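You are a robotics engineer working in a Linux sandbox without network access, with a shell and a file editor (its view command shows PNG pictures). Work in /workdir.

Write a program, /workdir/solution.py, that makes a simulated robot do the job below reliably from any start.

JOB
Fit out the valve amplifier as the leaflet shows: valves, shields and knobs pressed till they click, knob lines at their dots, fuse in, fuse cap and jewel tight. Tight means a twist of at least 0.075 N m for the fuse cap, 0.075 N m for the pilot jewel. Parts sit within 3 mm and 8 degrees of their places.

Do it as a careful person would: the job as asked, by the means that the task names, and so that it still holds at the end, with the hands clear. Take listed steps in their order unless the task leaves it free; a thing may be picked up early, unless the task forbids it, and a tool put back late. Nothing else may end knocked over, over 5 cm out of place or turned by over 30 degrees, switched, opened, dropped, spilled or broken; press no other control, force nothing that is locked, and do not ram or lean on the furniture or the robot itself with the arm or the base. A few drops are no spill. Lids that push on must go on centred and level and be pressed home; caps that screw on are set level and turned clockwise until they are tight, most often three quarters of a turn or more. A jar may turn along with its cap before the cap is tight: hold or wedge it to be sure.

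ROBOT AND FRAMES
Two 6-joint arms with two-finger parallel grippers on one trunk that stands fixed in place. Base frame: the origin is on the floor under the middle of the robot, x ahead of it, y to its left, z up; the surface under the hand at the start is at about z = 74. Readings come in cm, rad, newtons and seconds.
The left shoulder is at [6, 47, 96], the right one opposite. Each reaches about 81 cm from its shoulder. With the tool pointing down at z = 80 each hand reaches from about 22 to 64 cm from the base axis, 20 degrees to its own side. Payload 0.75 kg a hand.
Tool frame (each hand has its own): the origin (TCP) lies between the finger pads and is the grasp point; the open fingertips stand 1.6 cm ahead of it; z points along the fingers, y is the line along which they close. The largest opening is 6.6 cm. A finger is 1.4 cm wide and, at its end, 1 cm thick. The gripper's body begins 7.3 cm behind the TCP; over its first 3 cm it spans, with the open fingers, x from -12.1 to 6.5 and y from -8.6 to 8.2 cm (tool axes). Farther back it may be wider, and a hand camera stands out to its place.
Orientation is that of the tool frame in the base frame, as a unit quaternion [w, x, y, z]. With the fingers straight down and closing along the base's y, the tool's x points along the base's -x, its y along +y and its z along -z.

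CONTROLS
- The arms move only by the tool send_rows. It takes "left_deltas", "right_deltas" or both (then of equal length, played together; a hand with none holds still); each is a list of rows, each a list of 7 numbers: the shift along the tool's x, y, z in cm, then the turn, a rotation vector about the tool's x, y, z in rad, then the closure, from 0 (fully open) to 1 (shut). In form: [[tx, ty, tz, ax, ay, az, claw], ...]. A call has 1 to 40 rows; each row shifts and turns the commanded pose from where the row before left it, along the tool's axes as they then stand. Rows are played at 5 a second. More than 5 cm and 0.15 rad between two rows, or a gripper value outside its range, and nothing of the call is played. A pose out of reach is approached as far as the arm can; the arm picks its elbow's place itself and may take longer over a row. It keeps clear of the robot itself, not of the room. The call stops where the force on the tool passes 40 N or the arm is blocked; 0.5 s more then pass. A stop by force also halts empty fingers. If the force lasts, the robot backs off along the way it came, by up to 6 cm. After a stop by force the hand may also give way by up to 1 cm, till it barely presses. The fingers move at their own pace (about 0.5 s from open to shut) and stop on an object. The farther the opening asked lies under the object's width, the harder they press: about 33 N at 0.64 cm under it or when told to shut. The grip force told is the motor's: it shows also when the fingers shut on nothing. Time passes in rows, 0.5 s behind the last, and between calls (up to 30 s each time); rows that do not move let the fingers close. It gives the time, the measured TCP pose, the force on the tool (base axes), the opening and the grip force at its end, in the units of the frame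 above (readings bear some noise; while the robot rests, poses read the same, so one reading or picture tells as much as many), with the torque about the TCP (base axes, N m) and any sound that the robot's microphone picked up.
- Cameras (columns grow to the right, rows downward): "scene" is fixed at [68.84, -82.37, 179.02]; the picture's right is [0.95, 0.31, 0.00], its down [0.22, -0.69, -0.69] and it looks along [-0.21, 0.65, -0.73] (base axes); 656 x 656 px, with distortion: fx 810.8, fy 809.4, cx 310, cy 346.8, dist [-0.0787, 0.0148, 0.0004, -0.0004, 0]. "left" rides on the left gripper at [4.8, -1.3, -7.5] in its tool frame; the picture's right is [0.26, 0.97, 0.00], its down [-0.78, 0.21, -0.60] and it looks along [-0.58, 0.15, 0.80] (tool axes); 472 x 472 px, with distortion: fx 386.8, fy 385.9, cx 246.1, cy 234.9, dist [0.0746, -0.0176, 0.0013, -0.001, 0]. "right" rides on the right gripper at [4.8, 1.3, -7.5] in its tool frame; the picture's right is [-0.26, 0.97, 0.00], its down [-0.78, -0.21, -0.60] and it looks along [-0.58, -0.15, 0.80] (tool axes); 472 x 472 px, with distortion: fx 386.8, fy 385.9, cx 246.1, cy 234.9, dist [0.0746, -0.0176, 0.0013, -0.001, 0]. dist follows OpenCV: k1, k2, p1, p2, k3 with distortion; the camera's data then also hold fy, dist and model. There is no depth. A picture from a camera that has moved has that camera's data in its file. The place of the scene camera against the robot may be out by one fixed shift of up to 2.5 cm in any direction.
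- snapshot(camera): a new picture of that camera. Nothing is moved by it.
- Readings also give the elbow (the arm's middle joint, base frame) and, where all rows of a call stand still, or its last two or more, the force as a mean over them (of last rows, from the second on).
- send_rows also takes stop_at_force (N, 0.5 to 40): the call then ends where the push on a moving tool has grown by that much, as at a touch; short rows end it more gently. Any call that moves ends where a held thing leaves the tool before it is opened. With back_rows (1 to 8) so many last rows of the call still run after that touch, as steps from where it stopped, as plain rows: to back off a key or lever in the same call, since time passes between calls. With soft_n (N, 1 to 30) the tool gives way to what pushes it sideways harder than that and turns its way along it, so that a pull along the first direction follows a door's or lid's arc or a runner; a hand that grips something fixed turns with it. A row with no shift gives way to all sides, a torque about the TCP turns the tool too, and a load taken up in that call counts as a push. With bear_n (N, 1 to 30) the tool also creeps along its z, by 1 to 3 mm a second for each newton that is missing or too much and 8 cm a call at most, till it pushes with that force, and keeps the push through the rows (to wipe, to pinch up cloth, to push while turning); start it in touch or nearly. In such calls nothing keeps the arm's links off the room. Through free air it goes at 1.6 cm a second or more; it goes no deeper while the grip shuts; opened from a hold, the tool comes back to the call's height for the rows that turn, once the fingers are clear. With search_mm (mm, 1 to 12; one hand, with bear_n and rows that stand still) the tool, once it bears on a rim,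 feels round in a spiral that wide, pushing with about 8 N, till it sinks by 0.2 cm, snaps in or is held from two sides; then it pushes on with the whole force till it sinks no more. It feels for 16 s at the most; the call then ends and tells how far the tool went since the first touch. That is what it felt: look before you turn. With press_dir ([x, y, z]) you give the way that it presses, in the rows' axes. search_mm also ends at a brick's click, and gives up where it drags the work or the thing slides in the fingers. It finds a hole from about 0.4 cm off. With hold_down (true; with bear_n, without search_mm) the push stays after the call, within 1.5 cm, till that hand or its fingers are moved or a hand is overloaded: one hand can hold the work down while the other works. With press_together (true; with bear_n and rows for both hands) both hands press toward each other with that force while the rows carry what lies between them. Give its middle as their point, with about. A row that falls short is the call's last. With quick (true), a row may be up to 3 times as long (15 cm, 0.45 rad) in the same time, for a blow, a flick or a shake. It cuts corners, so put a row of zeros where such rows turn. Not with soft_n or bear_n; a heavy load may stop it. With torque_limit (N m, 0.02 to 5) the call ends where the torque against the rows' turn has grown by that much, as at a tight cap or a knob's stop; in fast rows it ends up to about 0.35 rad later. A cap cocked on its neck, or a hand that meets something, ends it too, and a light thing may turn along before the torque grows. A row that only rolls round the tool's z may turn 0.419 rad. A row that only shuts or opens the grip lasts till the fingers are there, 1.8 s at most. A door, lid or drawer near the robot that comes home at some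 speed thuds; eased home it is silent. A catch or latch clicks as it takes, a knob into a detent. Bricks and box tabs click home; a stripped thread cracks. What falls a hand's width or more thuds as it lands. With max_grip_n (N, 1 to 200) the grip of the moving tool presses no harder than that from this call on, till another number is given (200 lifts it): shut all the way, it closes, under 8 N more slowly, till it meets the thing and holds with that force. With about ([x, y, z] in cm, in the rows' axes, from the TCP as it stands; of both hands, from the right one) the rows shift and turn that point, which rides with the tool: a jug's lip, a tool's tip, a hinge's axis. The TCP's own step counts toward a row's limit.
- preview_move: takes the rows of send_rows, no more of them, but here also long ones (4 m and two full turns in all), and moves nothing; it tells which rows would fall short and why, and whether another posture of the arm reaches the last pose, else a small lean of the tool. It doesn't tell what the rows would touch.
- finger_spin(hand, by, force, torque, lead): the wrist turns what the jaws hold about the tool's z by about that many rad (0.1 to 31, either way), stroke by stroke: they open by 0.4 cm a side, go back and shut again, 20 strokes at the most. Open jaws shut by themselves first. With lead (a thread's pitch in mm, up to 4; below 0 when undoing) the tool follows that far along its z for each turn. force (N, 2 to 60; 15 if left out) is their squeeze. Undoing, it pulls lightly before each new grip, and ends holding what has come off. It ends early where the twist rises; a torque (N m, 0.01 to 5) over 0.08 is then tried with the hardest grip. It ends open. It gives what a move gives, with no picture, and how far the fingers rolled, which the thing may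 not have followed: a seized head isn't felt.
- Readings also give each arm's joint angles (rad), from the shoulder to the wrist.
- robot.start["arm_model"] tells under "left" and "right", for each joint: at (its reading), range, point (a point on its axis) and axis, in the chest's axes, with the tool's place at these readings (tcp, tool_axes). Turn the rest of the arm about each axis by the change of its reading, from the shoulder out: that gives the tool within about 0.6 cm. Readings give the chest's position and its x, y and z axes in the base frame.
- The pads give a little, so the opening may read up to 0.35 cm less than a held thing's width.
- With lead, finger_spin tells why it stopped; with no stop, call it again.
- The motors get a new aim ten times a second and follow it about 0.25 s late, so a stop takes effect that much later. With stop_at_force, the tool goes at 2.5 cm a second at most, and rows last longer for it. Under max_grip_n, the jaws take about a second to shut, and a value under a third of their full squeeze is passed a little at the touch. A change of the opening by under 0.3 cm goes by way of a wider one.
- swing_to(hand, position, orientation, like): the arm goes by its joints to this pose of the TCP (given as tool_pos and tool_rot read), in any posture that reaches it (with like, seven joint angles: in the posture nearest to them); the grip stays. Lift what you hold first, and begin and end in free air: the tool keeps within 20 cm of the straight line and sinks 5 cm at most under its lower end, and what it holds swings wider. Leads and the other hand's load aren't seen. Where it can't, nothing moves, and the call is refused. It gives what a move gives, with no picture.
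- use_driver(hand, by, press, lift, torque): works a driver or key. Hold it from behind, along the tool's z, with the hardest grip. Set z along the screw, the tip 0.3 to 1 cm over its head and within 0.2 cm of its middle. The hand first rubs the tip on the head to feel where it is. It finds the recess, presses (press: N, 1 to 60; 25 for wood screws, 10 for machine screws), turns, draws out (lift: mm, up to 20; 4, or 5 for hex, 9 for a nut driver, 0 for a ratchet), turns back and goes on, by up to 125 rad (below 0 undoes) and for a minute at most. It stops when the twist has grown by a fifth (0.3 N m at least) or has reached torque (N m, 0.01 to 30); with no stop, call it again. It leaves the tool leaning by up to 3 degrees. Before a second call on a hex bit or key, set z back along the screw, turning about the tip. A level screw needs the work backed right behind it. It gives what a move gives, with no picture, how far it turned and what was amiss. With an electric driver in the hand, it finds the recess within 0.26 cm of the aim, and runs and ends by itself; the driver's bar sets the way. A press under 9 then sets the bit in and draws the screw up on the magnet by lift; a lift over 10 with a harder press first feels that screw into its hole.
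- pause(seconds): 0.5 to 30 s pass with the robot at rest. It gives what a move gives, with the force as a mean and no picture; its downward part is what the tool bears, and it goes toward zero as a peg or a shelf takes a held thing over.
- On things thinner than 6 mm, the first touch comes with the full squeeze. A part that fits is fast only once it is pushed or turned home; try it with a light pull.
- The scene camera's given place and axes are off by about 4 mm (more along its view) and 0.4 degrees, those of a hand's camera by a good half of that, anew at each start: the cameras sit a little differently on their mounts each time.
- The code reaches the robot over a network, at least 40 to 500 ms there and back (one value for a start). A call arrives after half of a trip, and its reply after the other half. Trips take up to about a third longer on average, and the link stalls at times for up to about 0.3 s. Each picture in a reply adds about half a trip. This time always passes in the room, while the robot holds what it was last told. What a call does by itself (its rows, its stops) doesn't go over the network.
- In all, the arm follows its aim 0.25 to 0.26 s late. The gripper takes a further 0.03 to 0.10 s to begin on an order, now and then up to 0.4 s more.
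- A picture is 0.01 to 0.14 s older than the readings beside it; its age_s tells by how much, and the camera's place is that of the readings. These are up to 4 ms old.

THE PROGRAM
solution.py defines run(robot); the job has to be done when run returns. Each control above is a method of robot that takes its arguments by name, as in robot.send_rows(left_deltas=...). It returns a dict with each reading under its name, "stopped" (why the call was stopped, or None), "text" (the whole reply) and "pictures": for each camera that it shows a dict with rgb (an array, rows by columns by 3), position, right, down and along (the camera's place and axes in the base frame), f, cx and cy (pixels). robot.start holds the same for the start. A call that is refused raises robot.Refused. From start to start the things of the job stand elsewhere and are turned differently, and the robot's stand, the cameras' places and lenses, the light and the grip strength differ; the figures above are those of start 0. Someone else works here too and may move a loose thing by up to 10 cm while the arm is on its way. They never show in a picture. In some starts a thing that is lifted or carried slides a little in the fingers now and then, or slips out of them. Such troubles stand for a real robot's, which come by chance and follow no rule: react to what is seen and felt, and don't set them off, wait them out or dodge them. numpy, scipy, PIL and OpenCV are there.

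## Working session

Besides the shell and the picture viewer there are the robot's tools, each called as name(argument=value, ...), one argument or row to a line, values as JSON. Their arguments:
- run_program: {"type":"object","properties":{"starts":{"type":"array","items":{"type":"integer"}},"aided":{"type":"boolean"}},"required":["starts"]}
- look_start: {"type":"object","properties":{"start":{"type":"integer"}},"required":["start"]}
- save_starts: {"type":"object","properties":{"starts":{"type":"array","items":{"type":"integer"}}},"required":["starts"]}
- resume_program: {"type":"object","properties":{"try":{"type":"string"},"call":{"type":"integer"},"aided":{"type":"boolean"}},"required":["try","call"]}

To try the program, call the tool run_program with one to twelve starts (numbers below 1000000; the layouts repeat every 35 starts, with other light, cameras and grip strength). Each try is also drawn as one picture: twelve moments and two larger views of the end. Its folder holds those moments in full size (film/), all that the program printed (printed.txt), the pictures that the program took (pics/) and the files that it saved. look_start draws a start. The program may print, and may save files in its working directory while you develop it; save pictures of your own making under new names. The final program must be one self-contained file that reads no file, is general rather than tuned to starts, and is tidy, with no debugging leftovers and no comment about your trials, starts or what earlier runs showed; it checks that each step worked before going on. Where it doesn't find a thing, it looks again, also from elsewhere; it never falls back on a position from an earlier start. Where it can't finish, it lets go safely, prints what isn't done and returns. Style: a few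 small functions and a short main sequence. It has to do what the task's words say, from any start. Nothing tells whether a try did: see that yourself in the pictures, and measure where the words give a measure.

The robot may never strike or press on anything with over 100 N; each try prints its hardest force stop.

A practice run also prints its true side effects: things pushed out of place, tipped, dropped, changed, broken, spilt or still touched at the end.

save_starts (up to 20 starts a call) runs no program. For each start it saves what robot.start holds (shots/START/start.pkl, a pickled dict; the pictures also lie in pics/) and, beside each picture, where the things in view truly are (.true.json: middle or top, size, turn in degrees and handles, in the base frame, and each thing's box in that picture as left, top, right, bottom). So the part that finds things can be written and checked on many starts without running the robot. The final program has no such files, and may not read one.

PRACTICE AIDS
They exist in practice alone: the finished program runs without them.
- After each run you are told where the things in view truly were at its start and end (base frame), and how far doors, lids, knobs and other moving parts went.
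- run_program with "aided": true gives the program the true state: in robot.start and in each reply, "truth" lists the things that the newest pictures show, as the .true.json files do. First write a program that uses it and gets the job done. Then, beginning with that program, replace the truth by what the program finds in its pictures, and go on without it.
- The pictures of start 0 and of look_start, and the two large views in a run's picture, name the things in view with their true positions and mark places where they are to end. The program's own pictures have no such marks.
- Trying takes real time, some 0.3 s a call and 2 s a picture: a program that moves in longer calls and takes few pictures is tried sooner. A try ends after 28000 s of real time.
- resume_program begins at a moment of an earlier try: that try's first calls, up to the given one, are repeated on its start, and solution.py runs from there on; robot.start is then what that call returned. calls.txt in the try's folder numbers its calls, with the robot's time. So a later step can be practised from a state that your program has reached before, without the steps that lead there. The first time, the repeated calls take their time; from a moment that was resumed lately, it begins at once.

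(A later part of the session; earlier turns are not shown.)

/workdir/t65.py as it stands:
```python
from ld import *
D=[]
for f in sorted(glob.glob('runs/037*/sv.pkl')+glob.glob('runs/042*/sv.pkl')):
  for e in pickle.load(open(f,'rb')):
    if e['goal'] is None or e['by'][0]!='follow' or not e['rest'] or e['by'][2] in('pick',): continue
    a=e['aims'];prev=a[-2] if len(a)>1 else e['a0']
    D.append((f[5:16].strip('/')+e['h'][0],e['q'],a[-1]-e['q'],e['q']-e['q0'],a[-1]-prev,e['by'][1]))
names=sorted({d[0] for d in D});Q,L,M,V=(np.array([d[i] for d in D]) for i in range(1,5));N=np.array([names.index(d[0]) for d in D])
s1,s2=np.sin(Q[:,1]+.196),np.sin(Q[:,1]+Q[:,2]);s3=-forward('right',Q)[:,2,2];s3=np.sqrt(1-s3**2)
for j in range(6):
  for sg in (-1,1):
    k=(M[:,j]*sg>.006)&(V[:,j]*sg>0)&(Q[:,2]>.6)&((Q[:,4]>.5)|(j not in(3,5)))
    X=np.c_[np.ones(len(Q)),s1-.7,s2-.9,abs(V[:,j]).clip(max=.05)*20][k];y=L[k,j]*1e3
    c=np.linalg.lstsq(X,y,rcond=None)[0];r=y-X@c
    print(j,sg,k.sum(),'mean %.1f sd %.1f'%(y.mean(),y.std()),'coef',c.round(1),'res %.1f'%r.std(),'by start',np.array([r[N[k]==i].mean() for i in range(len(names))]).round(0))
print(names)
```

```bash
cd /workdir; sed -i "s/&(Q\[:,2\]>.6)/\&(N>0)\&(Q[:,2]>.6)/; s/c=np.linalg.lstsq(X,y,rcond=None)\[0\];r=y-X@c/w=np.ones(len(y))\n    for _ in range(20): c=np.linalg.lstsq(X*w[:,None],y*w,rcond=None)[0];r=y-X@c;w=(1+(r\/4)**2)**-.5/; s/r.std()/(1.48*np.median(abs(r)))/; s/y.mean(),y.std()/np.median(y),1.48*np.median(abs(y-np.median(y)))/; s/r\[N\[k\]==i\].mean()/np.median(r[N[k]==i])/" t65.py; python t65.py 2>/dev/null
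```

```text
0 -1 78 mean -1.1 sd 2.9 coef [-2.4 -4.9  0.9 -0.1] res 2.6 by start [nan  0.  1. -3.  0.  0.  3.  2.]
0 1 90 mean 2.7 sd 2.2 coef [ 2.2 -0.1 -2.2  1.7] res 2.7 by start [nan  1. -0. -3.  0.  0.  1.  0.]
1 -1 126 mean -23.3 sd 8.7 coef [-31.4 -31.1  -5.   -2.4] res 4.6 by start [nan  4. -2.  2. -2. -4. -0. -5.]
1 1 215 mean 12.4 sd 6.3 coef [  8.8 -16.9   0.4   1.1] res 4.9 by start [nan  4. -0.  1. -2. -6.  3. -1.]
2 -1 212 mean -8.0 sd 4.5 coef [-4.4 12.6 -3.9 -5.3] res 3.9 by start [nan -1. -1. -1.  4.  2. -1.  1.]
2 1 201 mean 6.2 sd 5.3 coef [ 7.7  8.9 -6.5  1.1] res 4.6 by start [nan -2. -1.  1.  1.  2.  3.  1.]
3 -1 117 mean -4.5 sd 7.4 coef [ -4.8 -10.9  49.8 -11.4] res 5.2 by start [nan -2. -2.  4. -1.  1. -5.  2.]
3 1 120 mean -2.1 sd 5.9 coef [-1.9 -2.1 11.1 -4.6] res 5.1 by start [nan -3. -1.  6.  0.  2. -4. -2.]
4 -1 277 mean -5.4 sd 5.4 coef [ -5.5 -11.3  27.4  -6.4] res 4.7 by start [nan -2.  3.  1. -0. -0.  2.  1.]
4 1 190 mean 1.7 sd 4.8 coef [-1.5 -4.9 15.5  6.2] res 4.3 by start [nan -1.  0. -1.  1.  0.  6. -7.]
5 -1 127 mean -0.5 sd 6.3 coef [-2.2 -7.2 27.6 -4.9] res 5.3 by start [nan  4. -1. -6.  2. -0.  5.  3.]
5 1 123 mean 2.1 sd 5.5 coef [ 0.8  0.6 -8.7  5.2] res 5.1 by start [nan  3. -2. -4.  1.  1.  2. -1.]
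['037_start29l', '037_start29r', '037_start5l', '037_start5r', '037_start7l', '037_start7r', '042_start5l', '042_start5r']
```

```bash
cd /workdir; ls; wc -l src/*; cat mk.sh; cat src/a_geom.py src/b_rig.py
```

```text
D0.pkl
an1.py
an2.py
an3.py
an4.py
bm.py
cam.py
e10.py
e11.py
e12.py
e13.py
e14.py
e15.py
e16.py
e17.py
e18.py
e19.py
e2.py
e20.py
e3.py
e4.py
e5.py
e6.py
e7.py
e8.py
e9.py
ed.py
kin.py
lay.py
layouts.pkl
ld.py
lf.py
lg.py
lg.sh
mk.sh
mk1.py
mk2.py
mo.sh
mock.py
model0.pkl
mont.py
ob.pkl
pics
pt.sh
pv.py
runs
shots
show.py
solution.py
src
src_bak1
src_old
st.py
start0
sv.py
t1.py
t10.py
t11.py
t12.py
t13.py
t14.py
t15.py
t16.py
t17.py
t18.py
t19.py
t2.py
t20.py
t21.py
t22.py
t23.py
t24.py
t25.py
t26.py
t27.py
t28.py
t3.py
t30.py
t31.py
t32.py
t33.py
t34.py
t35.py
t36.py
t37.py
t4.py
t40.py
t41.py
t41a.py
t42.py
t43.py
t44.py
t45.py
t46.py
t47.py
t48.py
t49.py
t5.py
t50.py
t51.py
t6.py
t60.py
t61.py
t62.py
t63.py
t64.py
t65.py
t7.py
t8.py
t9.py
truth.py
v
x_dev.py
x_dev_old.py
  131 src/a_geom.py
  228 src/b_rig.py
  105 src/c_arm.py
   77 src/d_shape.py
  108 src/e_world.py
  119 src/f_move.py
   63 src/g_see.py
  235 src/h_find.py
  166 src/i_plan.py
  125 src/j_hand.py
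  149 src/k_seat.py
   89 src/m_main.py
 1595 total
cat src/[a-y]_*.py x_dev.py $1 > solution.py
"""Fit out the valve amplifier. Lengths are in cm, angles in rad, poses are 4 x 4 matrices."""
from collections import Counter, namedtuple
from copy import copy
from functools import cached_property

import cv2
import numpy as np
from scipy.ndimage import gaussian_filter1d, map_coordinates, maximum_filter, maximum_filter1d, minimum_filter1d
from scipy.sparse.csgraph import dijkstra
from scipy.spatial.transform import Rotation

DEG = np.pi / 180
UP = np.array([0.0, 0.0, 1.0])


# ---------------------------------------------------------------- geometry

def shift(x=0.0, y=0.0, z=0.0):
    T = np.tile(np.eye(4), np.broadcast(x, y, z).shape + (1, 1))
    T[..., 0, 3], T[..., 1, 3], T[..., 2, 3] = x, y, z
    return T


def turn(axis, angle):
    i, j = {'x': (1, 2), 'y': (2, 0), 'z': (0, 1)}[axis]
    T = np.tile(np.eye(4), np.shape(angle) + (1, 1))
    T[..., i, i] = T[..., j, j] = np.cos(angle)
    T[..., j, i], T[..., i, j] = np.sin(angle), -np.sin(angle)
    return T


def step(v):
    """The pose that shifts by v[:3] and turns by the rotation vector v[3:]."""
    T = shift(*v[:3])
    T[:3, :3] = cv2.Rodrigues(np.array(v[3:], float))[0]
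    return T


def gap(A, B):
    """The step, in A's axes, that leads from A to B."""
    D = inv(A) @ B
    return np.r_[D[:3, 3], Rotation.from_matrix(D[:3, :3]).as_rotvec()]


def place(T, points):
    return np.asarray(points, float) @ np.swapaxes(T[..., :3, :3], -1, -2) + T[..., None, :3, 3]


def grid(*axes):
    return np.stack(np.meshgrid(*axes, indexing='ij'), -1).reshape(-1, len(axes))


def unit(v):
    return v / norm(v)


def wrap(angle):
    return (angle + np.pi) % (2 * np.pi) - np.pi


inv, norm = np.linalg.inv, np.linalg.norm


# ---------------------------------------------------------------- kinematics

SIDE = {'left': -1, 'right': 1}
UPPER_ARM, FOREARM, HAND, ELBOW_SET = 30.587, 30.0, 19.975, 0.196
JOINT_MIN = np.array([-3.05, -1.815, 0.035, -3.05, -1.83, -3.05])
JOINT_MAX = np.array([3.05, 1.222, 3.107, 3.05, 2.2, 3.05])


def shoulder(hand):
    return np.array([6.0, -47.0 * SIDE[hand], 96.0])


def forward(hand, q):
    s, q = SIDE[hand], np.moveaxis(q, -1, 0)
    return (shift(*shoulder(hand)) @ turn('z', s * q[0]) @ turn('y', q[1] + ELBOW_SET) @ shift(z=UPPER_ARM)
            @ turn('y', q[2] - ELBOW_SET) @ shift(z=FOREARM) @ turn('z', s * q[3]) @ turn('y', q[4])
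            @ turn('z', s * q[5]) @ shift(z=HAND))


def inverse(hand, T):
    """Joint angles for tool poses; an arm that falls short comes out stretched straight."""
    s, wrist = SIDE[hand], T[..., :3, 3] - HAND * T[..., :3, 2] - shoulder(hand)
    far, waist = norm(wrist, axis=-1), np.arctan2(wrist[..., 1], wrist[..., 0])
    bend = np.arccos(np.clip((far ** 2 - UPPER_ARM ** 2 - FOREARM ** 2) / (2 * UPPER_ARM * FOREARM), -1, 1))
    lean = np.arccos(wrist[..., 2] / far) - np.arctan2(FOREARM * np.sin(bend), UPPER_ARM + FOREARM * np.cos(bend))
    M = turn('y', -lean - bend) @ turn('z', -waist) @ T
    return np.stack([s * waist, lean - ELBOW_SET, bend + ELBOW_SET, s * np.arctan2(M[..., 1, 2], M[..., 0, 2]),
                     np.arccos(np.clip(M[..., 2, 2], -1, 1)), s * np.arctan2(M[..., 2, 1], -M[..., 2, 0])], -1)


def read_pose(reply, hand):
    T = shift(*reply[hand + '_tool_pos'])
    T[:3, :3] = Rotation.from_quat(np.roll(reply[hand + '_tool_rot'], -1)).as_matrix()
    return T


def camera_pose(picture):
    T = shift(*picture['position'])
    T[:3, :3] = Rotation.from_matrix(np.c_[picture['right'], picture['down'], picture['along']]).as_matrix()
    return T


# ---------------------------------------------------------------- the gripper's body

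PAD = shift(0.37, 0, 1.0)
FINGER = np.array([[-7.5, -2.5, 3.0, 0.6, 2.7], [-5.0, -2.4, 2.9, 0.6, 2.7], [-3.0, -1.7, 2.3, 0.35, 2.4],
                   [0.0, -0.8, 1.4, 0.0, 0.9], [1.68, -0.1, 0.93, 0.0, 0.15]])  # z, x from, x to, y from, y to
BLOCKS = [([-2.5, -7.7, -10.3], [2.8, 7.7, -7.3]), ([3.4, -2.6, -9.2], [6.5, 2.6, -6.4]),
          ([-12.1, -2.6, -14.0], [-4.0, 2.6, -9.5]), ([-3.3, -3.3, -23.0], [3.3, 3.3, -11.0])]
BODY = np.concatenate([grid(*(np.linspace(a, b, 2 + int((b - a) / 2.2)) for a, b in zip(*block))) for block in BLOCKS])


def finger_section(z):
    return [np.interp(z, FINGER[:, 0], FINGER[:, i]) for i in range(1, 5)]


def hand_points(opening):
    """Points that outline the gripper, and the room that each of them needs."""
    z, across, out, side = grid([1.68, 1.0, 0.2, -0.8, -2, -3.2, -4.5, -6], [0, 0.5, 1], [0, 1], [-1, 1]).T
    x0, x1, y0, y1 = finger_section(z)
    points = np.r_[np.c_[x0 + across * (x1 - x0), side * (opening / 2 + y0 + out * (y1 - y0)), z], BODY]
    return points, np.interp(points[:, 2], [-8, -3, 1.68], [0.5, 0.3, 0.1])


def in_fingers(points, opening, margin):
    x, y, z = np.moveaxis(points, -1, 0)
    (x0, x1, y0, y1), y = finger_section(z), abs(y) - opening / 2
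    return (z < 1.68 + margin) & (x > x0 - margin) & (x < x1 + margin) & (y > y0 - margin / 3) & (y < y1 + margin)


# ---------------------------------------------------------------- cameras and calibration

TABLE, PLATE = 74.0, 79.7
LABELS = [('PILOT', -11.21, -7.89, 2.36), ('GAIN', -6.21, -7.89, 1.98), ('BASS', -1.69, -7.89, 2.21),
          ('MIDDLE', 2.81, -7.89, 3.18), ('TREBLE', 7.29, -7.89, 3.36), ('VOLUME', 11.77, -7.89, 3.46),
          ('FUSE', -11.0, -2.19, 2.11), ('PRE 1', -4.21, -2.09, 2.38), ('PRE 2', 2.84, -2.09, 2.33),
          ('PRE 3', 9.86, -2.09, 2.33), ('RECT', -4.2, 3.13, 2.19), ('POWER', 0.78, 3.13, 3.01),
          ('POWER', 5.58, 3.13, 3.01)] + [('.', -6.2 + 4.5 * i, -3.95, 0.54) for i in range(5)]


class View:
    """A picture, freed of its lens distortion, together with the best known pose of its camera."""
    WAYS = 12

    def __init__(self, picture, pose):
        self.pose, self.size = pose, len(picture['rgb'])
        self.lens = np.array([[picture['f'], 0, picture['cx']], [0, picture['fy'], picture['cy']], [0, 0, 1]])
        u, v = cv2.initUndistortRectifyMap(self.lens, np.array(picture['dist'], float), None, self.lens,
                                           (self.size, self.size), cv2.CV_32FC1)
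        self.rgb = cv2.remap(picture['rgb'], u, v, cv2.INTER_CUBIC, borderMode=cv2.BORDER_REPLICATE)
        self.valid = np.pad(((np.minimum(u, v) > 2) & (np.maximum(u, v) < self.size - 3))[1:-1, 1:-1], 1)

    def moved(self, pose):
        twin = copy(self)
        twin.pose = pose
        return twin

    def pixels(self, points, pose=None):
        pose = self.pose if pose is None else pose
        h = (points - pose[:3, 3]) @ pose[:3, :3] @ self.lens.T
        return h[..., :2] / np.maximum(h[..., 2:], 0.1)

    def sample(self, image, points, *layer):
        u, v = np.moveaxis(np.clip(self.pixels(points), 0, self.size - 1).astype(int), -1, 0)
        return image[(*layer, v, u)]

    def flat(self, image, frame, half_x, half_y, scale):
        """The image as it lies on the xy plane of a frame, with scale pixels to the cm."""
        nx, ny = round(half_x * scale), round(half_y * scale)
        warp = self.lens @ (inv(self.pose) @ frame)[:3, [0, 1, 3]] @ [[1, 0, -nx], [0, 1, -ny], [0, 0, scale]]
        return cv2.warpPerspective(image, warp, (2 * nx + 1, 2 * ny + 1), flags=cv2.WARP_INVERSE_MAP | 1)

    def shows(self, points):
        """Which points lie in the picture and are not behind the camera's own fingers."""
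        local, eye = place(self.eye @ inv(self.pose), points), self.eye[:3, 3]
        far = norm(local - eye, axis=1)[:, None]
        probes = eye + (local - eye) / far * np.minimum(np.linspace(2, 12, 26)[:, None, None], far - 0.1)
        return self.sample(self.valid, points) & ~in_fingers(probes, self.opening, 0.0).any(0)

    @cached_property
    def free(self):
        """The pixels that show the room rather than the fingers."""
        cover = np.zeros((self.size, self.size), np.uint8)
        for side in (-1, 1):
            corners = [(x, side * (self.opening / 2 + y), z) for z, *xy in FINGER[1:] for x in xy[:2] for y in xy[2:]]
            cv2.fillConvexPoly(cover, cv2.convexHull(np.int32(self.pixels(np.array(corners), self.eye))), 1)
        return self.valid & (maximum_filter(cover, 11) == 0)

    @cached_property
    def edges(self):
        """For each direction, how far a pixel stands out as a sharp edge (0 to 255)."""
        image, (x, y) = np.sqrt(self.rgb.astype(np.float32) + 20), np.meshgrid(*[np.arange(-5, 6)] * 2)
        maps = []
        for angle in np.arange(self.WAYS) * np.pi / self.WAYS:
            across, along = x * np.cos(angle) + y * np.sin(angle), y * np.cos(angle) - x * np.sin(angle)
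            kernel = across * np.exp(-across ** 2 / 1.5 - along ** 2 / 10)
            slope = cv2.filter2D(image, -1, kernel / (kernel * across).sum())
            slope = np.sqrt(cv2.transform(slope * slope, np.ones((1, 3))))
            maps.append(np.clip(slope / (cv2.GaussianBlur(slope, (0, 0), 3.0) + 0.04) - 0.9, 0, 1.7) * 150)
        return np.array(maps, np.uint8)

    @cached_property
    def coarse(self):
        """The edges, widened, and less what any direction would find there."""
        wide = maximum_filter(self.edges, (1, 5, 5))
        return np.int8((wide - 0.8 * wide.mean(0)) / 2) * self.free

    @cached_property
    def busy(self):
        return maximum_filter(cv2.blur(self.edges.max(0), (5, 5)), 25) > 60

    def across(self, points, ways):
        """Pixels of edge points, the edges' normals in the picture and the numbers of their directions."""
        uv = self.pixels(points)
        normal = (self.pixels(points + 0.02 * ways) - uv)[:, ::-1] * [1, -1]
        normal /= norm(normal, axis=1)[:, None] + 1e-12
        return uv, normal, np.rint(np.arctan2(normal[:, 1], normal[:, 0]) / np.pi * self.WAYS).astype(int) % self.WAYS


def lettering(text, width, scale):
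    """A label of the chassis as a flat picture."""
    ink = np.zeros((120, 600), np.uint8)
    if text == '.':
        cv2.circle(ink, (60, 60), 50, 255, -1)
    cv2.putText(ink, text, (20, 80), cv2.FONT_HERSHEY_SIMPLEX, 2.0, 255, 8)
    x, y, w, h = cv2.boundingRect(ink)
    ink = cv2.resize(ink[y:y + h, x:x + w][::-1], (round(width * 100), 54 if text == '.' else 60))
    ink = cv2.GaussianBlur(np.pad(ink, 60).astype(np.float32), (0, 0), 50 / scale + 2)
    size = [2 * round(half * scale) + 1 for half in (width / 2 + 0.2, 0.5)]
    warp = np.c_[np.eye(2) * 100 / scale, (np.array(ink.shape[::-1]) - 1) / 2 - (np.array(size) - 1) * 50 / scale]
    return cv2.warpAffine(ink, warp, size, flags=cv2.WARP_INVERSE_MAP | cv2.INTER_LINEAR)


def best_match(image, pattern):
    """Score and offset from the middle, in pixels, of the best match of a pattern."""
    grain = np.random.default_rng(0).normal(0, 0.004, image.shape).astype(np.float32)
    score = np.pad(cv2.matchTemplate(image + grain, pattern, cv2.TM_CCOEFF_NORMED), 1, constant_values=-1)
    j, i = np.unravel_index(score.argmax(), score.shape)
    fine = [(a - c) / (2 * (a - 2 * b + c) - 1e-9) for a, b, c in (score[j, i - 1:i + 2], score[j - 1:j + 2, i])]
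    return score[j, i], np.array([i, j]) + fine - (np.array(score.shape[::-1]) - 1) / 2


def find_board(view, image, pattern, height, scale, around):
    """Score and pose (x, y, yaw) of a flat pattern anywhere within 36 cm of a point."""
    found = []
    for yaw in np.arange(-180, 180, 3) * DEG:
        frame = shift(*around[:2], height) @ turn('z', yaw)
        score, offset = best_match(view.flat(image, frame, 36, 36, scale), pattern)
        found.append((score, np.r_[place(frame, [np.r_[offset / scale, 0]])[0, :2], yaw]))
    return max(found, key=lambda f: f[0])


def redness(rgb):
    red, green, _ = cv2.split(np.float32(rgb))
    return np.clip((red - green) / (red + green + 12), 0.05, 0.3) - 0.1


def plate_pattern(scale):
    x, y = np.meshgrid(np.arange(-15.5, 15.51, 1 / scale), np.arange(-10.5, 10.51, 1 / scale))
    red = ((abs(x) < 14) & (abs(y) < 9) & ~((y > 2.5) & (abs(x) > 7.8))).astype(np.float32)
    for _, lx, ly, width in LABELS:
        red[(abs(x - lx) < width / 2) & (abs(y - ly) < 0.35)] = 0.2
    for sx, sy in [(0.8, 5.8), (5.6, 5.8), (-4.2, 0.2), (2.8, 0.2), (9.8, 0.2), (-11, -0.4)]:
        red[np.hypot(x - sx, y - sy) < 1.7] = 0
    return cv2.GaussianBlur(red, (0, 0), 1)


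def find_labels(view, chassis, reach):
    """Places on the chassis and pixels of the labels seen within reach of where they are expected."""
    red, green, _ = cv2.split(np.float32(view.rgb))
    white, scale, found = np.minimum((green + 6) / (red + 12), 1), 10 if reach > 0.6 else 25, []
    for text, x, y, width in LABELS:
        frame = chassis @ shift(x, y)
        ends = view.pixels(place(frame, [[-width / 2, 0, 0], [width / 2, 0, 0]]))
        if ends.min() < 10 or ends.max() > view.size - 11 or (text == '.' and reach > 0.6):
            continue
        patch = view.flat(white, frame, width / 2 + 0.2 + reach, 0.5 + reach, scale)
        score, offset = best_match(patch, lettering(text, width, scale))
        if score > (0.85 if text == '.' else 0.62) and abs(offset).max() < reach * scale - 1:
            found.append([x, y, 0, *view.pixels(place(frame, [np.r_[offset / scale, 0]]))[0], score])
    return np.array(found).reshape(-1, 6)


def solve(residual, x, spread, rounds=6):
    """Robust Gauss-Newton fit about a prior x with covariance spread: result, covariance, residuals."""
    prior, stiff, x = x, inv(spread), x.copy()
    for k in range(rounds):
        r = residual(x)
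        J = np.array([residual(x + d) - r for d in np.eye(len(x)) * 1e-4]).T / 1e-4
        weight = 1 / (1 + (r / max(2.0, 2 * np.median(abs(r)))) ** 2)
        H = J.T * weight @ J + stiff
        x -= np.linalg.solve(H, J.T @ (weight * r) + stiff @ (x - prior))
    return x, inv(H), residual(x)


class Rig:
    """Kalman estimate of each arm's joint offsets and camera mount, and of the chassis pose."""
    ARM = np.r_[0.02, 0.03, 0.03, 0.04, 0.06, 0.04, [0.2] * 3, [0.006] * 3]
    CREEP = np.r_[0.01, 0.01, 0.0005]
    SHOT = np.r_[[0.03] * 3, [0.0015] * 3]

    def __init__(self, start):
        self.mount = {h: inv(read_pose(start, h)) @ camera_pose(start['pictures'][h]) for h in SIDE}
        self.x, self.spread = np.zeros(27), np.diag(np.r_[self.ARM, self.ARM, 3, 3, 0.2] ** 2)

    def offsets(self, hand, x=None):
        return (self.x if x is None else x)[12 * (hand == 'right'):][:12]

    def chassis(self, x=None):
        x = self.x if x is None else x
        return shift(*x[24:26], PLATE) @ turn('z', x[26])

    def tool(self, hand, q, x=None):
        return forward(hand, q + self.offsets(hand, x)[:6])

    def eye(self, hand, x=None):
        """The camera's pose in the tool frame."""
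        return self.mount[hand] @ step(self.offsets(hand, x)[6:])

    def view(self, hand, picture, opening):
        q = inverse(hand, camera_pose(picture) @ inv(self.mount[hand]))
        view = View(picture, self.tool(hand, q) @ self.eye(hand))
        view.hand, view.q, view.eye, view.opening, view.labels = hand, q, self.eye(hand), opening, 0
        return view

    def match(self, view, pose, reaches):
        """Fit the estimate to the labels found from a guess of the view's pose; the first result counts them."""
        n, chassis = len(self.x), self.chassis()
        spread = np.diag(np.r_[np.zeros(24), self.CREEP, self.SHOT] ** 2)
        spread[:n, :n] += self.spread

        def camera(x):
            return self.tool(view.hand, view.q, x) @ self.eye(view.hand, x) @ step(x[n:])

        for reach in reaches:
            found = find_labels(view.moved(pose), chassis, reach)
            if len(found) < (4 if reach > 0.6 else 2):
                return 0, None, None, None
            x, after, misses = solve(lambda x: (view.pixels(place(self.chassis(x), found[:, :3]), camera(x))
                                                - found[:, 3:5]).ravel() / 0.3, np.r_[self.x, np.zeros(6)], spread)
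            pose, chassis = camera(x), self.chassis(x)
        good = int((norm(misses.reshape(-1, 2), axis=1) < 4).sum())
        view.shot=x[n:]/self.SHOT  #DBG
        return good * (good >= 0.6 * len(found)), x[:n], after[:n, :n], pose

    def learn(self, view, wide=False):
        """Refine the estimate and the view's pose by the labels in it; wide searches for labels that are far off."""
        best = 0, None, None, None
        for pan in sorted(grid(*[np.arange(-10, 11, 5) * DEG] * 2), key=norm)[:25 if wide else 1]:
            found = self.match(view, view.pose @ step([0, 0, 0, *pan, 0]), (1.8, 0.8, 0.4) if wide else (0.4,))
            best = max(best, found, key=lambda f: f[0])
            if best[0] >= 11:
                break
        if best[0] >= (8 if wide else 2):
            view.labels, self.x, self.spread, view.pose = best
        return view.labels
```

```bash
cd /workdir; cat src/c_arm.py src/d_shape.py src/e_world.py
```

```text
# ---------------------------------------------------------------- arms

class Arm:
    """One arm, steered by its joints, with the lag that friction causes in each of them made up for."""
    LAG = np.array([[-4, -32, -12, -7, -11, -6], [4, 8, 8, 7, 3, 6]]) / 1000  # falling and rising joint angle
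    LAG_PLAY = np.array([5, 22, 14, 6, 9, 5]) / 1000
    STIFFNESS = np.array([43, 265, 227, 10, 37, 10.4])  # N m a rad
    SUPPLE = STIFFNESS < 100

    def __init__(self, robot, rig, hand):
        self.robot, self.rig, self.hand = robot, rig, hand
        self.claw, self.lag, self.heard, self.part, self.hold = 0.0, self.LAG.copy(), '', None, None
        self.note(robot.start)
        self.aim = self.q

    def note(self, reply):
        self.reply, self.q = reply, inverse(self.hand, read_pose(reply, self.hand))
        self.opening = reply[self.hand + '_opening']
        self.heard += str(reply.get('heard', ''))

    @property
    def pose(self):
        return self.rig.tool(self.hand, self.q)

    @property
    def holding(self):
        return self.part is not None and self.part.shape.thickness - 0.33 < self.opening < 2 * self.part.shape.radius + 0.3

    @property
    def clicked(self):
        """Whether a part was heard to snap in, and not to pop out again since."""
        return self.heard.rfind('snap') > self.heard.rfind('pop')

    def joints(self, pose):
        return inverse(self.hand, pose) - self.rig.offsets(self.hand)[:6]

    def send(self, aims, rest=1, **options):
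        """Play joint aims, one a row where they lie close enough; False if the robot stopped short."""
        poses = forward(self.hand, np.array([self.aim] + [q for a, b in zip([self.aim, *aims], aims)
                                                          for q in self.rows(a, b, 4.2)]))
        rows = [[*map(float, gap(a, b)), self.claw] for a, b in zip(poses, poses[1:])]
        rows += [[0.0] * 6 + [self.claw]] * rest
        for i in range(0, len(rows), 40):
            self.note(self.robot.send_rows(**{self.hand + '_deltas': rows[i:i + 40]}, **options))
            if self.reply['stopped']:
                self.aim = self.q
                return False
        self.aim = aims[-1] if len(aims) else self.aim
        return True

    def rows(self, start, goal, pace):
        poses = forward(self.hand, np.linspace(start, goal, 5))
        size = np.array([gap(a, b) for a, b in zip(poses, poses[1:])]) * 4
        count = 1 + int(max(norm(size[:, :3], axis=1).max() / pace, norm(size[:, 3:], axis=1).max() / 0.13))
        return list(np.linspace(start, goal, count + 1)[1:])

    def follow(self, path, pace=3.0, learn=True, **options):
        """Go through joint postures at pace cm a row; the slack of a joint that reverses is taken up first."""
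        aims, at, aim = [], self.q, self.aim
        for q in path:
            moving, way = abs(q - at) > 6e-4, (q > at).astype(int)
            lag = np.where(moving, self.lag[way, range(6)], aim - at)
            if abs(at + lag - aim).max() > 0.012:
                aims.append(aim + 0.85 * (at + lag - aim))
            aims += self.rows(aims[-1] if aims else aim, q + lag, pace)
            at, aim = q, q + lag
        before, done = self.q, self.send(aims, **options)
        if done and learn:
            for j in np.flatnonzero(moving & ((self.q - before) * (2 * way - 1) > 0.002)):
                usual, play = self.LAG[way[j], j], self.LAG_PLAY[j]
                self.lag[way[j], j] += 0.6 * (np.clip(self.aim[j] - self.q[j], usual - play, usual + play)
                                              - self.lag[way[j], j])
        return done

    def line(self, pose, pace=1.2, **options):
        """Move the tool straight to a pose."""
        start, way = self.pose, gap(self.pose, pose)
        count = 1 + int(norm(way[:3]) / 1.5 + norm(way[3:]) / 0.15)
        return self.follow([self.joints(start @ step(way * (i + 1) / count)) for i in range(count)], pace, **options)

    def settle(self, pose, tolerance=0.1, tries=4, **options):
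        for _ in range(tries):
            if not self.line(pose, **options):
                return False
            if norm(gap(self.pose @ PAD, pose @ PAD)[:3]) < tolerance:
                break
        return True

    def grip(self, width=0.0, **options):
        self.claw = float(np.clip(1 - width / 6.6, 0, 1))
        self.send([], 2, **options)

    def push(self, q, force):
        """What to add to a joint aim so that the fingertips push down with a force."""
        heights = (forward(self.hand, q + np.r_[np.zeros((1, 6)), np.eye(6) * 1e-5]) @ PAD)[:, 2, 3]
        return (heights[0] - heights[1:]) / 1e-3 * force / self.STIFFNESS

    def look(self, wide=False):
        picture = self.robot.snapshot(camera=self.hand)['pictures'][self.hand]
        view = self.rig.view(self.hand, picture, self.opening)
        self.rig.learn(view, wide)
        note_picture(self, picture, view)  #DBG
        return view


# ---------------------------------------------------------------- round shapes and their edges in a picture

def dome(radius, start, top):
    return [(radius * np.cos(a), start + (top - start) * np.sin(a)) for a in np.arange(0, 90, 18) * DEG] + [(0, top)]


class Shape:
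    """A body of revolution: (radius, height) corners from foot to top, rings that mark it, a core seen through it."""

    def __init__(self, profile, rings=(), core=(0, 0, 0)):
        self.profile = corner = np.array(profile, float)
        self.radius, self.height = corner.max(0)
        along = np.diff(corner, axis=0)
        length = norm(along, axis=1)
        along /= length[:, None]
        normal, spacing = along[:, ::-1] * [1, -1], min(0.4, 0.12 + self.height / 20, self.radius / 2)
        self.sides = np.array([[*(corner[i] + along[i] * length[i] * (k + 0.5) / n), *normal[i]]
                               for i in range(len(along)) if normal[i, 0] > 0.2
                               for n in [max(1, round(length[i] / spacing))] for k in range(n)]
                              + [[core[0], h, 1, 0] for h in np.arange(*core[1:], spacing)])
        rims = [(*corner[i + 1], *normal[i], *normal[i + 1]) for i in range(len(along) - 1)]
        rims += [(*ring, *ring[2:]) for ring in rings]
        self.rims = np.array([[*rim, 2 * np.pi * (k + 0.5) / n, i >= len(along) - 1] for i, rim in enumerate(rims)
                              for n in [round(2 * np.pi * rim[0] / spacing) + 3] for k in range(n)])
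        self.levels = np.linspace(0, self.height, 80)
        self.girth = np.array([max(np.interp(h, b[:, 1], b[:, 0]) for b in (corner[i:i + 2] for i in range(len(along)))
                                   if b[0, 1] <= h <= b[1, 1]) for h in self.levels])
        self.thickness = 2 * self.radius_at(self.height / 2)

    def radius_at(self, height):
        return np.interp(height, self.levels, self.girth, -1, -1)

    def edges(self, pose, eye):
        """Points and directions of the edges that the shape at this pose shows to an eye."""
        ex, ey, up = place(inv(pose), [eye])[0]
        out = max(np.hypot(ex, ey), 1e-6)
        r, h, nr, nh = self.sides.T
        cos = (r - nh * (up - h) / nr) / out
        r, h, nr, nh, cos = (np.tile(v[abs(cos) < 0.95], 2) for v in (r, h, nr, nh, cos))
        sin = np.sqrt(1 - cos ** 2) * np.repeat([1, -1], len(cos) // 2)
        points, ways = np.c_[r * cos, r * sin, h], np.c_[-nh * cos, -nh * sin, nr]
        r, h, ar, ah, br, bh, angle, mark = self.rims.T
        cos, sin = np.cos(angle), np.sin(angle)
        below, above = (a * (out * cos - r) + b * (up - h) > 0 for a, b in ((ar, ah), (br, bh)))
        sharp, convex = (ar * br + ah * bh < 0.8) | (mark > 0), ar * bh - ah * br > 0
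        seen = (below & above & sharp) | ((below != above) & convex)
        points = np.r_[points, np.c_[r * cos, r * sin, h][seen]]
        ways = np.r_[ways, np.c_[-sin, cos, 0 * r][seen]]
        rays = [out, 0, up] - points
        probes = points + rays / norm(rays, axis=1)[:, None] * np.geomspace(0.15, 6, 10)[:, None, None]
        seen = (np.hypot(probes[..., 0], probes[..., 1]) > self.radius_at(probes[..., 2]) - 0.04).all(0)
        seen |= np.hypot(*points.T[:2]) < self.radius_at(points[:, 2]) - 0.2 - 9 * (ways[:, 2] < 1)
        frame = pose @ turn('z', np.arctan2(ey, ex))
        return place(frame, points[seen]), ways[seen] @ frame[:3, :3].T


def big_valve(top):
    return Shape([(0, 0), (0.9, 0), (0.97, 0.3), (0.97, 1.1), (1.6, 1.1), (1.6, 3.1), (1.48, 3.15),
                  *dome(1.48, top - 1.3, top)], core=(0.93, 4.2, top - 2.3))


SHAPES = {
    'rectifier': big_valve(9.3),
    'power': big_valve(7.9),
    'preamp': Shape([(0, 0), (0.62, 0), (0.62, 0.7), (1.05, 0.7), *dome(1.05, 4.6, 5.5)], core=(0.67, 1.9, 3.6)),
    'shield': Shape([(0, 0), (1.3, 0), (1.3, 6.2), (0, 6.2)], [(0.7, 6.2, 0, 1)]),
    'fuse': Shape([(0, 0), (0.3, 0), (0.3, 3.2), (0, 3.2)], [(0.3, 0.6, 1, 0), (0.3, 2.6, 1, 0)]),
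    'cap': Shape([(0, 0), (1.05, 0), (1.05, 2.2), (0, 2.2)], [(0.62, 0, 0, -1)]),
    'jewel': Shape([(0, 0), (1.04, 0), (1.04, 1.38), (0.76, 1.38), (0.76, 1.62), (0.39, 2.12), (0, 2.12)]),
    'knob': Shape([(0, 0), (1.3, 0), (1.3, 0.3), (1.0, 0.3), (1.0, 1.7), (0, 1.7)], [(0.3, 0, 0, -1)]),
}


RACK_TOP, RACK_HALF = 75.6, (8.5, 14.4)
LEAFLET_FACE, LEAFLET_HALF = turn('x', 61 * DEG) @ shift(21, 15.2), (21, 15.2)


# ---------------------------------------------------------------- what stands where

# Seats on the chassis in the leaflet's order, with the height of the rim and that of the seated part's foot.
Seat = namedtuple('Seat', 'kind x y rim foot')
SEATS = [Seat(*seat) for seat in (
         [('rectifier', -4.2, 5.8, 1.15, 0.0), ('power', 0.8, 5.8, 1.15, 0.0), ('power', 5.6, 5.8, 1.15, 0.0)]
         + [('preamp', x, 0.2, 0.97, 0.2) for x in (-4.2, 2.8, 9.8)]
         + [('shield', x, 0.2, 0.97, 0.12) for x in (-4.2, 2.8, 9.8)]
         + [('fuse', -11.0, -0.4, 2.15, 0.3), ('cap', -11.0, -0.4, 2.15, 1.35), ('jewel', -11.2, -5.8, 1.05, 0.3)]
         + [('knob', -6.2 + 4.5 * i, -5.8, 1.1, 0.1) for i in range(5)])]
BIG, SCREWED, TURNED = ('rectifier', 'power'), ('cap', 'jewel'), ('cap', 'jewel', 'knob')
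# Holes in the rack: kind, the x of each, their y and their depth.
RACK_HOLES = [(kind, (-5.65, 0, 5.65), y, depth) for kind, y, depth in
              [('rectifier', 12, 1.1), ('power', 12, 1.1), ('preamp', 2.4, 0.7)]] + [('fuse', (0,), -2.4, 1.2)]
SOCKET_RADIUS = {'rectifier': 1.6, 'power': 1.6, 'preamp': 1.15, 'fuse': 0.65, 'jewel': 0.7, 'knob': 0.3}


class Part:
    def __init__(self, kind, pose):
        self.kind, self.pose, self.seat, self.strokes = kind, pose, None, 0

    @property
    def shape(self):
        return SHAPES[self.kind]

    @property
    def middle(self):
        return (self.pose @ shift(z=self.shape.height / 2))[:3, 3]

    @property
    def lying(self):
        return abs(self.pose[2, 2]) < 0.5

    @property
    def solid(self):
        return cylinder(self.pose, self.shape.radius, self.shape.height)


def box(frame, low, high, rounded=False):
    return inv(frame @ shift(*np.add(low, high) / 2)), np.subtract(high, low) / 2, rounded


def cylinder(frame, radius, height):
    return box(frame, [-radius, -radius, 0], [radius, radius, height], True)


def clearance(solids, points, reach=3.0):
    """Distance of points from the nearest solid, negative inside, and at most reach."""
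    flat = np.float32(points).reshape(-1, 3)
    least = np.full(len(flat), reach, np.float32)
    if len(flat):
        low, high, flat = flat.min(0), flat.max(0), np.ascontiguousarray(flat.T)
        for into, half, rounded in solids:
            if (abs(into[:3] @ [*(low + high) / 2, 1]) < abs(into[:3, :3]) @ (high - low) / 2 + half + reach).all():
                x, y, z = np.float32(into[:3, :3]) @ flat + np.float32(into[:3, 3:])
                a, b, c = np.float32(half)
                side = np.sqrt(x * x + y * y) - a if rounded else np.maximum(abs(x) - a, abs(y) - b)
                least = np.minimum(least, np.maximum(side, abs(z) - c))
    return least.reshape(np.shape(points)[:-1])


class World:
    """The robot's arms and all that has been seen on the bench."""

    def __init__(self, robot):
        self.rig = Rig(robot.start)
        self.arms = {hand: Arm(robot, self.rig, hand) for hand in SIDE}
        self.robot, self.parts, self.rack, self.leaflet, self.lost_at = robot, [], None, None, None
        self.rig.x[24:] = 60, -15, -45 * DEG

    def seat(self, seat):
        return self.rig.chassis() @ shift(seat.x, seat.y, seat.foot)

    def seated(self, seat):
        return next((part for part in self.parts if part.seat == seat), None)

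    def loose(self, kind):
        return [part for part in self.parts if part.kind == kind and not part.seat]

    def furniture(self):
        """The chassis, the leaflet and the wall; what is not yet found gets generous room."""
        chassis = self.rig.chassis()
        solids = [box(shift(), [-30, -70, 80], [19, 70, 87]), box(chassis, [-14, -9, -6], [14, 9, 0]),
                  box(chassis, [-13.3, 2.3, 0], [-7.3, 9, 5.8]), box(chassis, [8.3, 3.3, 0], [13.5, 8.7, 4.6])]
        if self.leaflet is None:
            solids.append(box(chassis @ shift(0, 11, -6) @ turn('x', 61 * DEG), [-22, 0, -20], [40, 33, 0]))
        else:
            solids.append(box(self.leaflet @ LEAFLET_FACE, [-21, -15.2, -4], [21, 15.2, 0]))
        rack = chassis @ shift(-26, -3, -4.1) if self.rack is None else self.rack
        return solids + [box(rack, [-70, 27.3, 10], [70, 40, 15.5]), box(rack, [-70, 32.5, -2], [70, 60, 90])]

    def fixtures(self):
        return self.furniture() + [cylinder(self.rig.chassis() @ shift(x, y), SOCKET_RADIUS[kind], rim)
                                   for kind, x, y, rim, _ in SEATS if kind in SOCKET_RADIUS]

    def solids(self, skip=None):
        rack = [] if self.rack is None else [box(self.rack, [-RACK_HALF[0], -RACK_HALF[1], -2], [*RACK_HALF, 0])]
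        return self.fixtures() + rack + [part.solid for part in self.parts if part is not skip and part.pose is not None]

    def slack(self, poses, opening, skip=None, floor=TABLE, load=None, extra=()):
        """The room to spare about the hand, and about the points of its load, at each of these tool poses."""
        points, need = hand_points(opening)
        if load is not None:
            points, need = np.r_[points, load], np.r_[need, np.zeros(len(load))]
        points = place(poses, points)
        return (np.minimum(clearance(self.solids(skip) + list(extra), points), points[..., 2] - floor) - need).min(-1)
```

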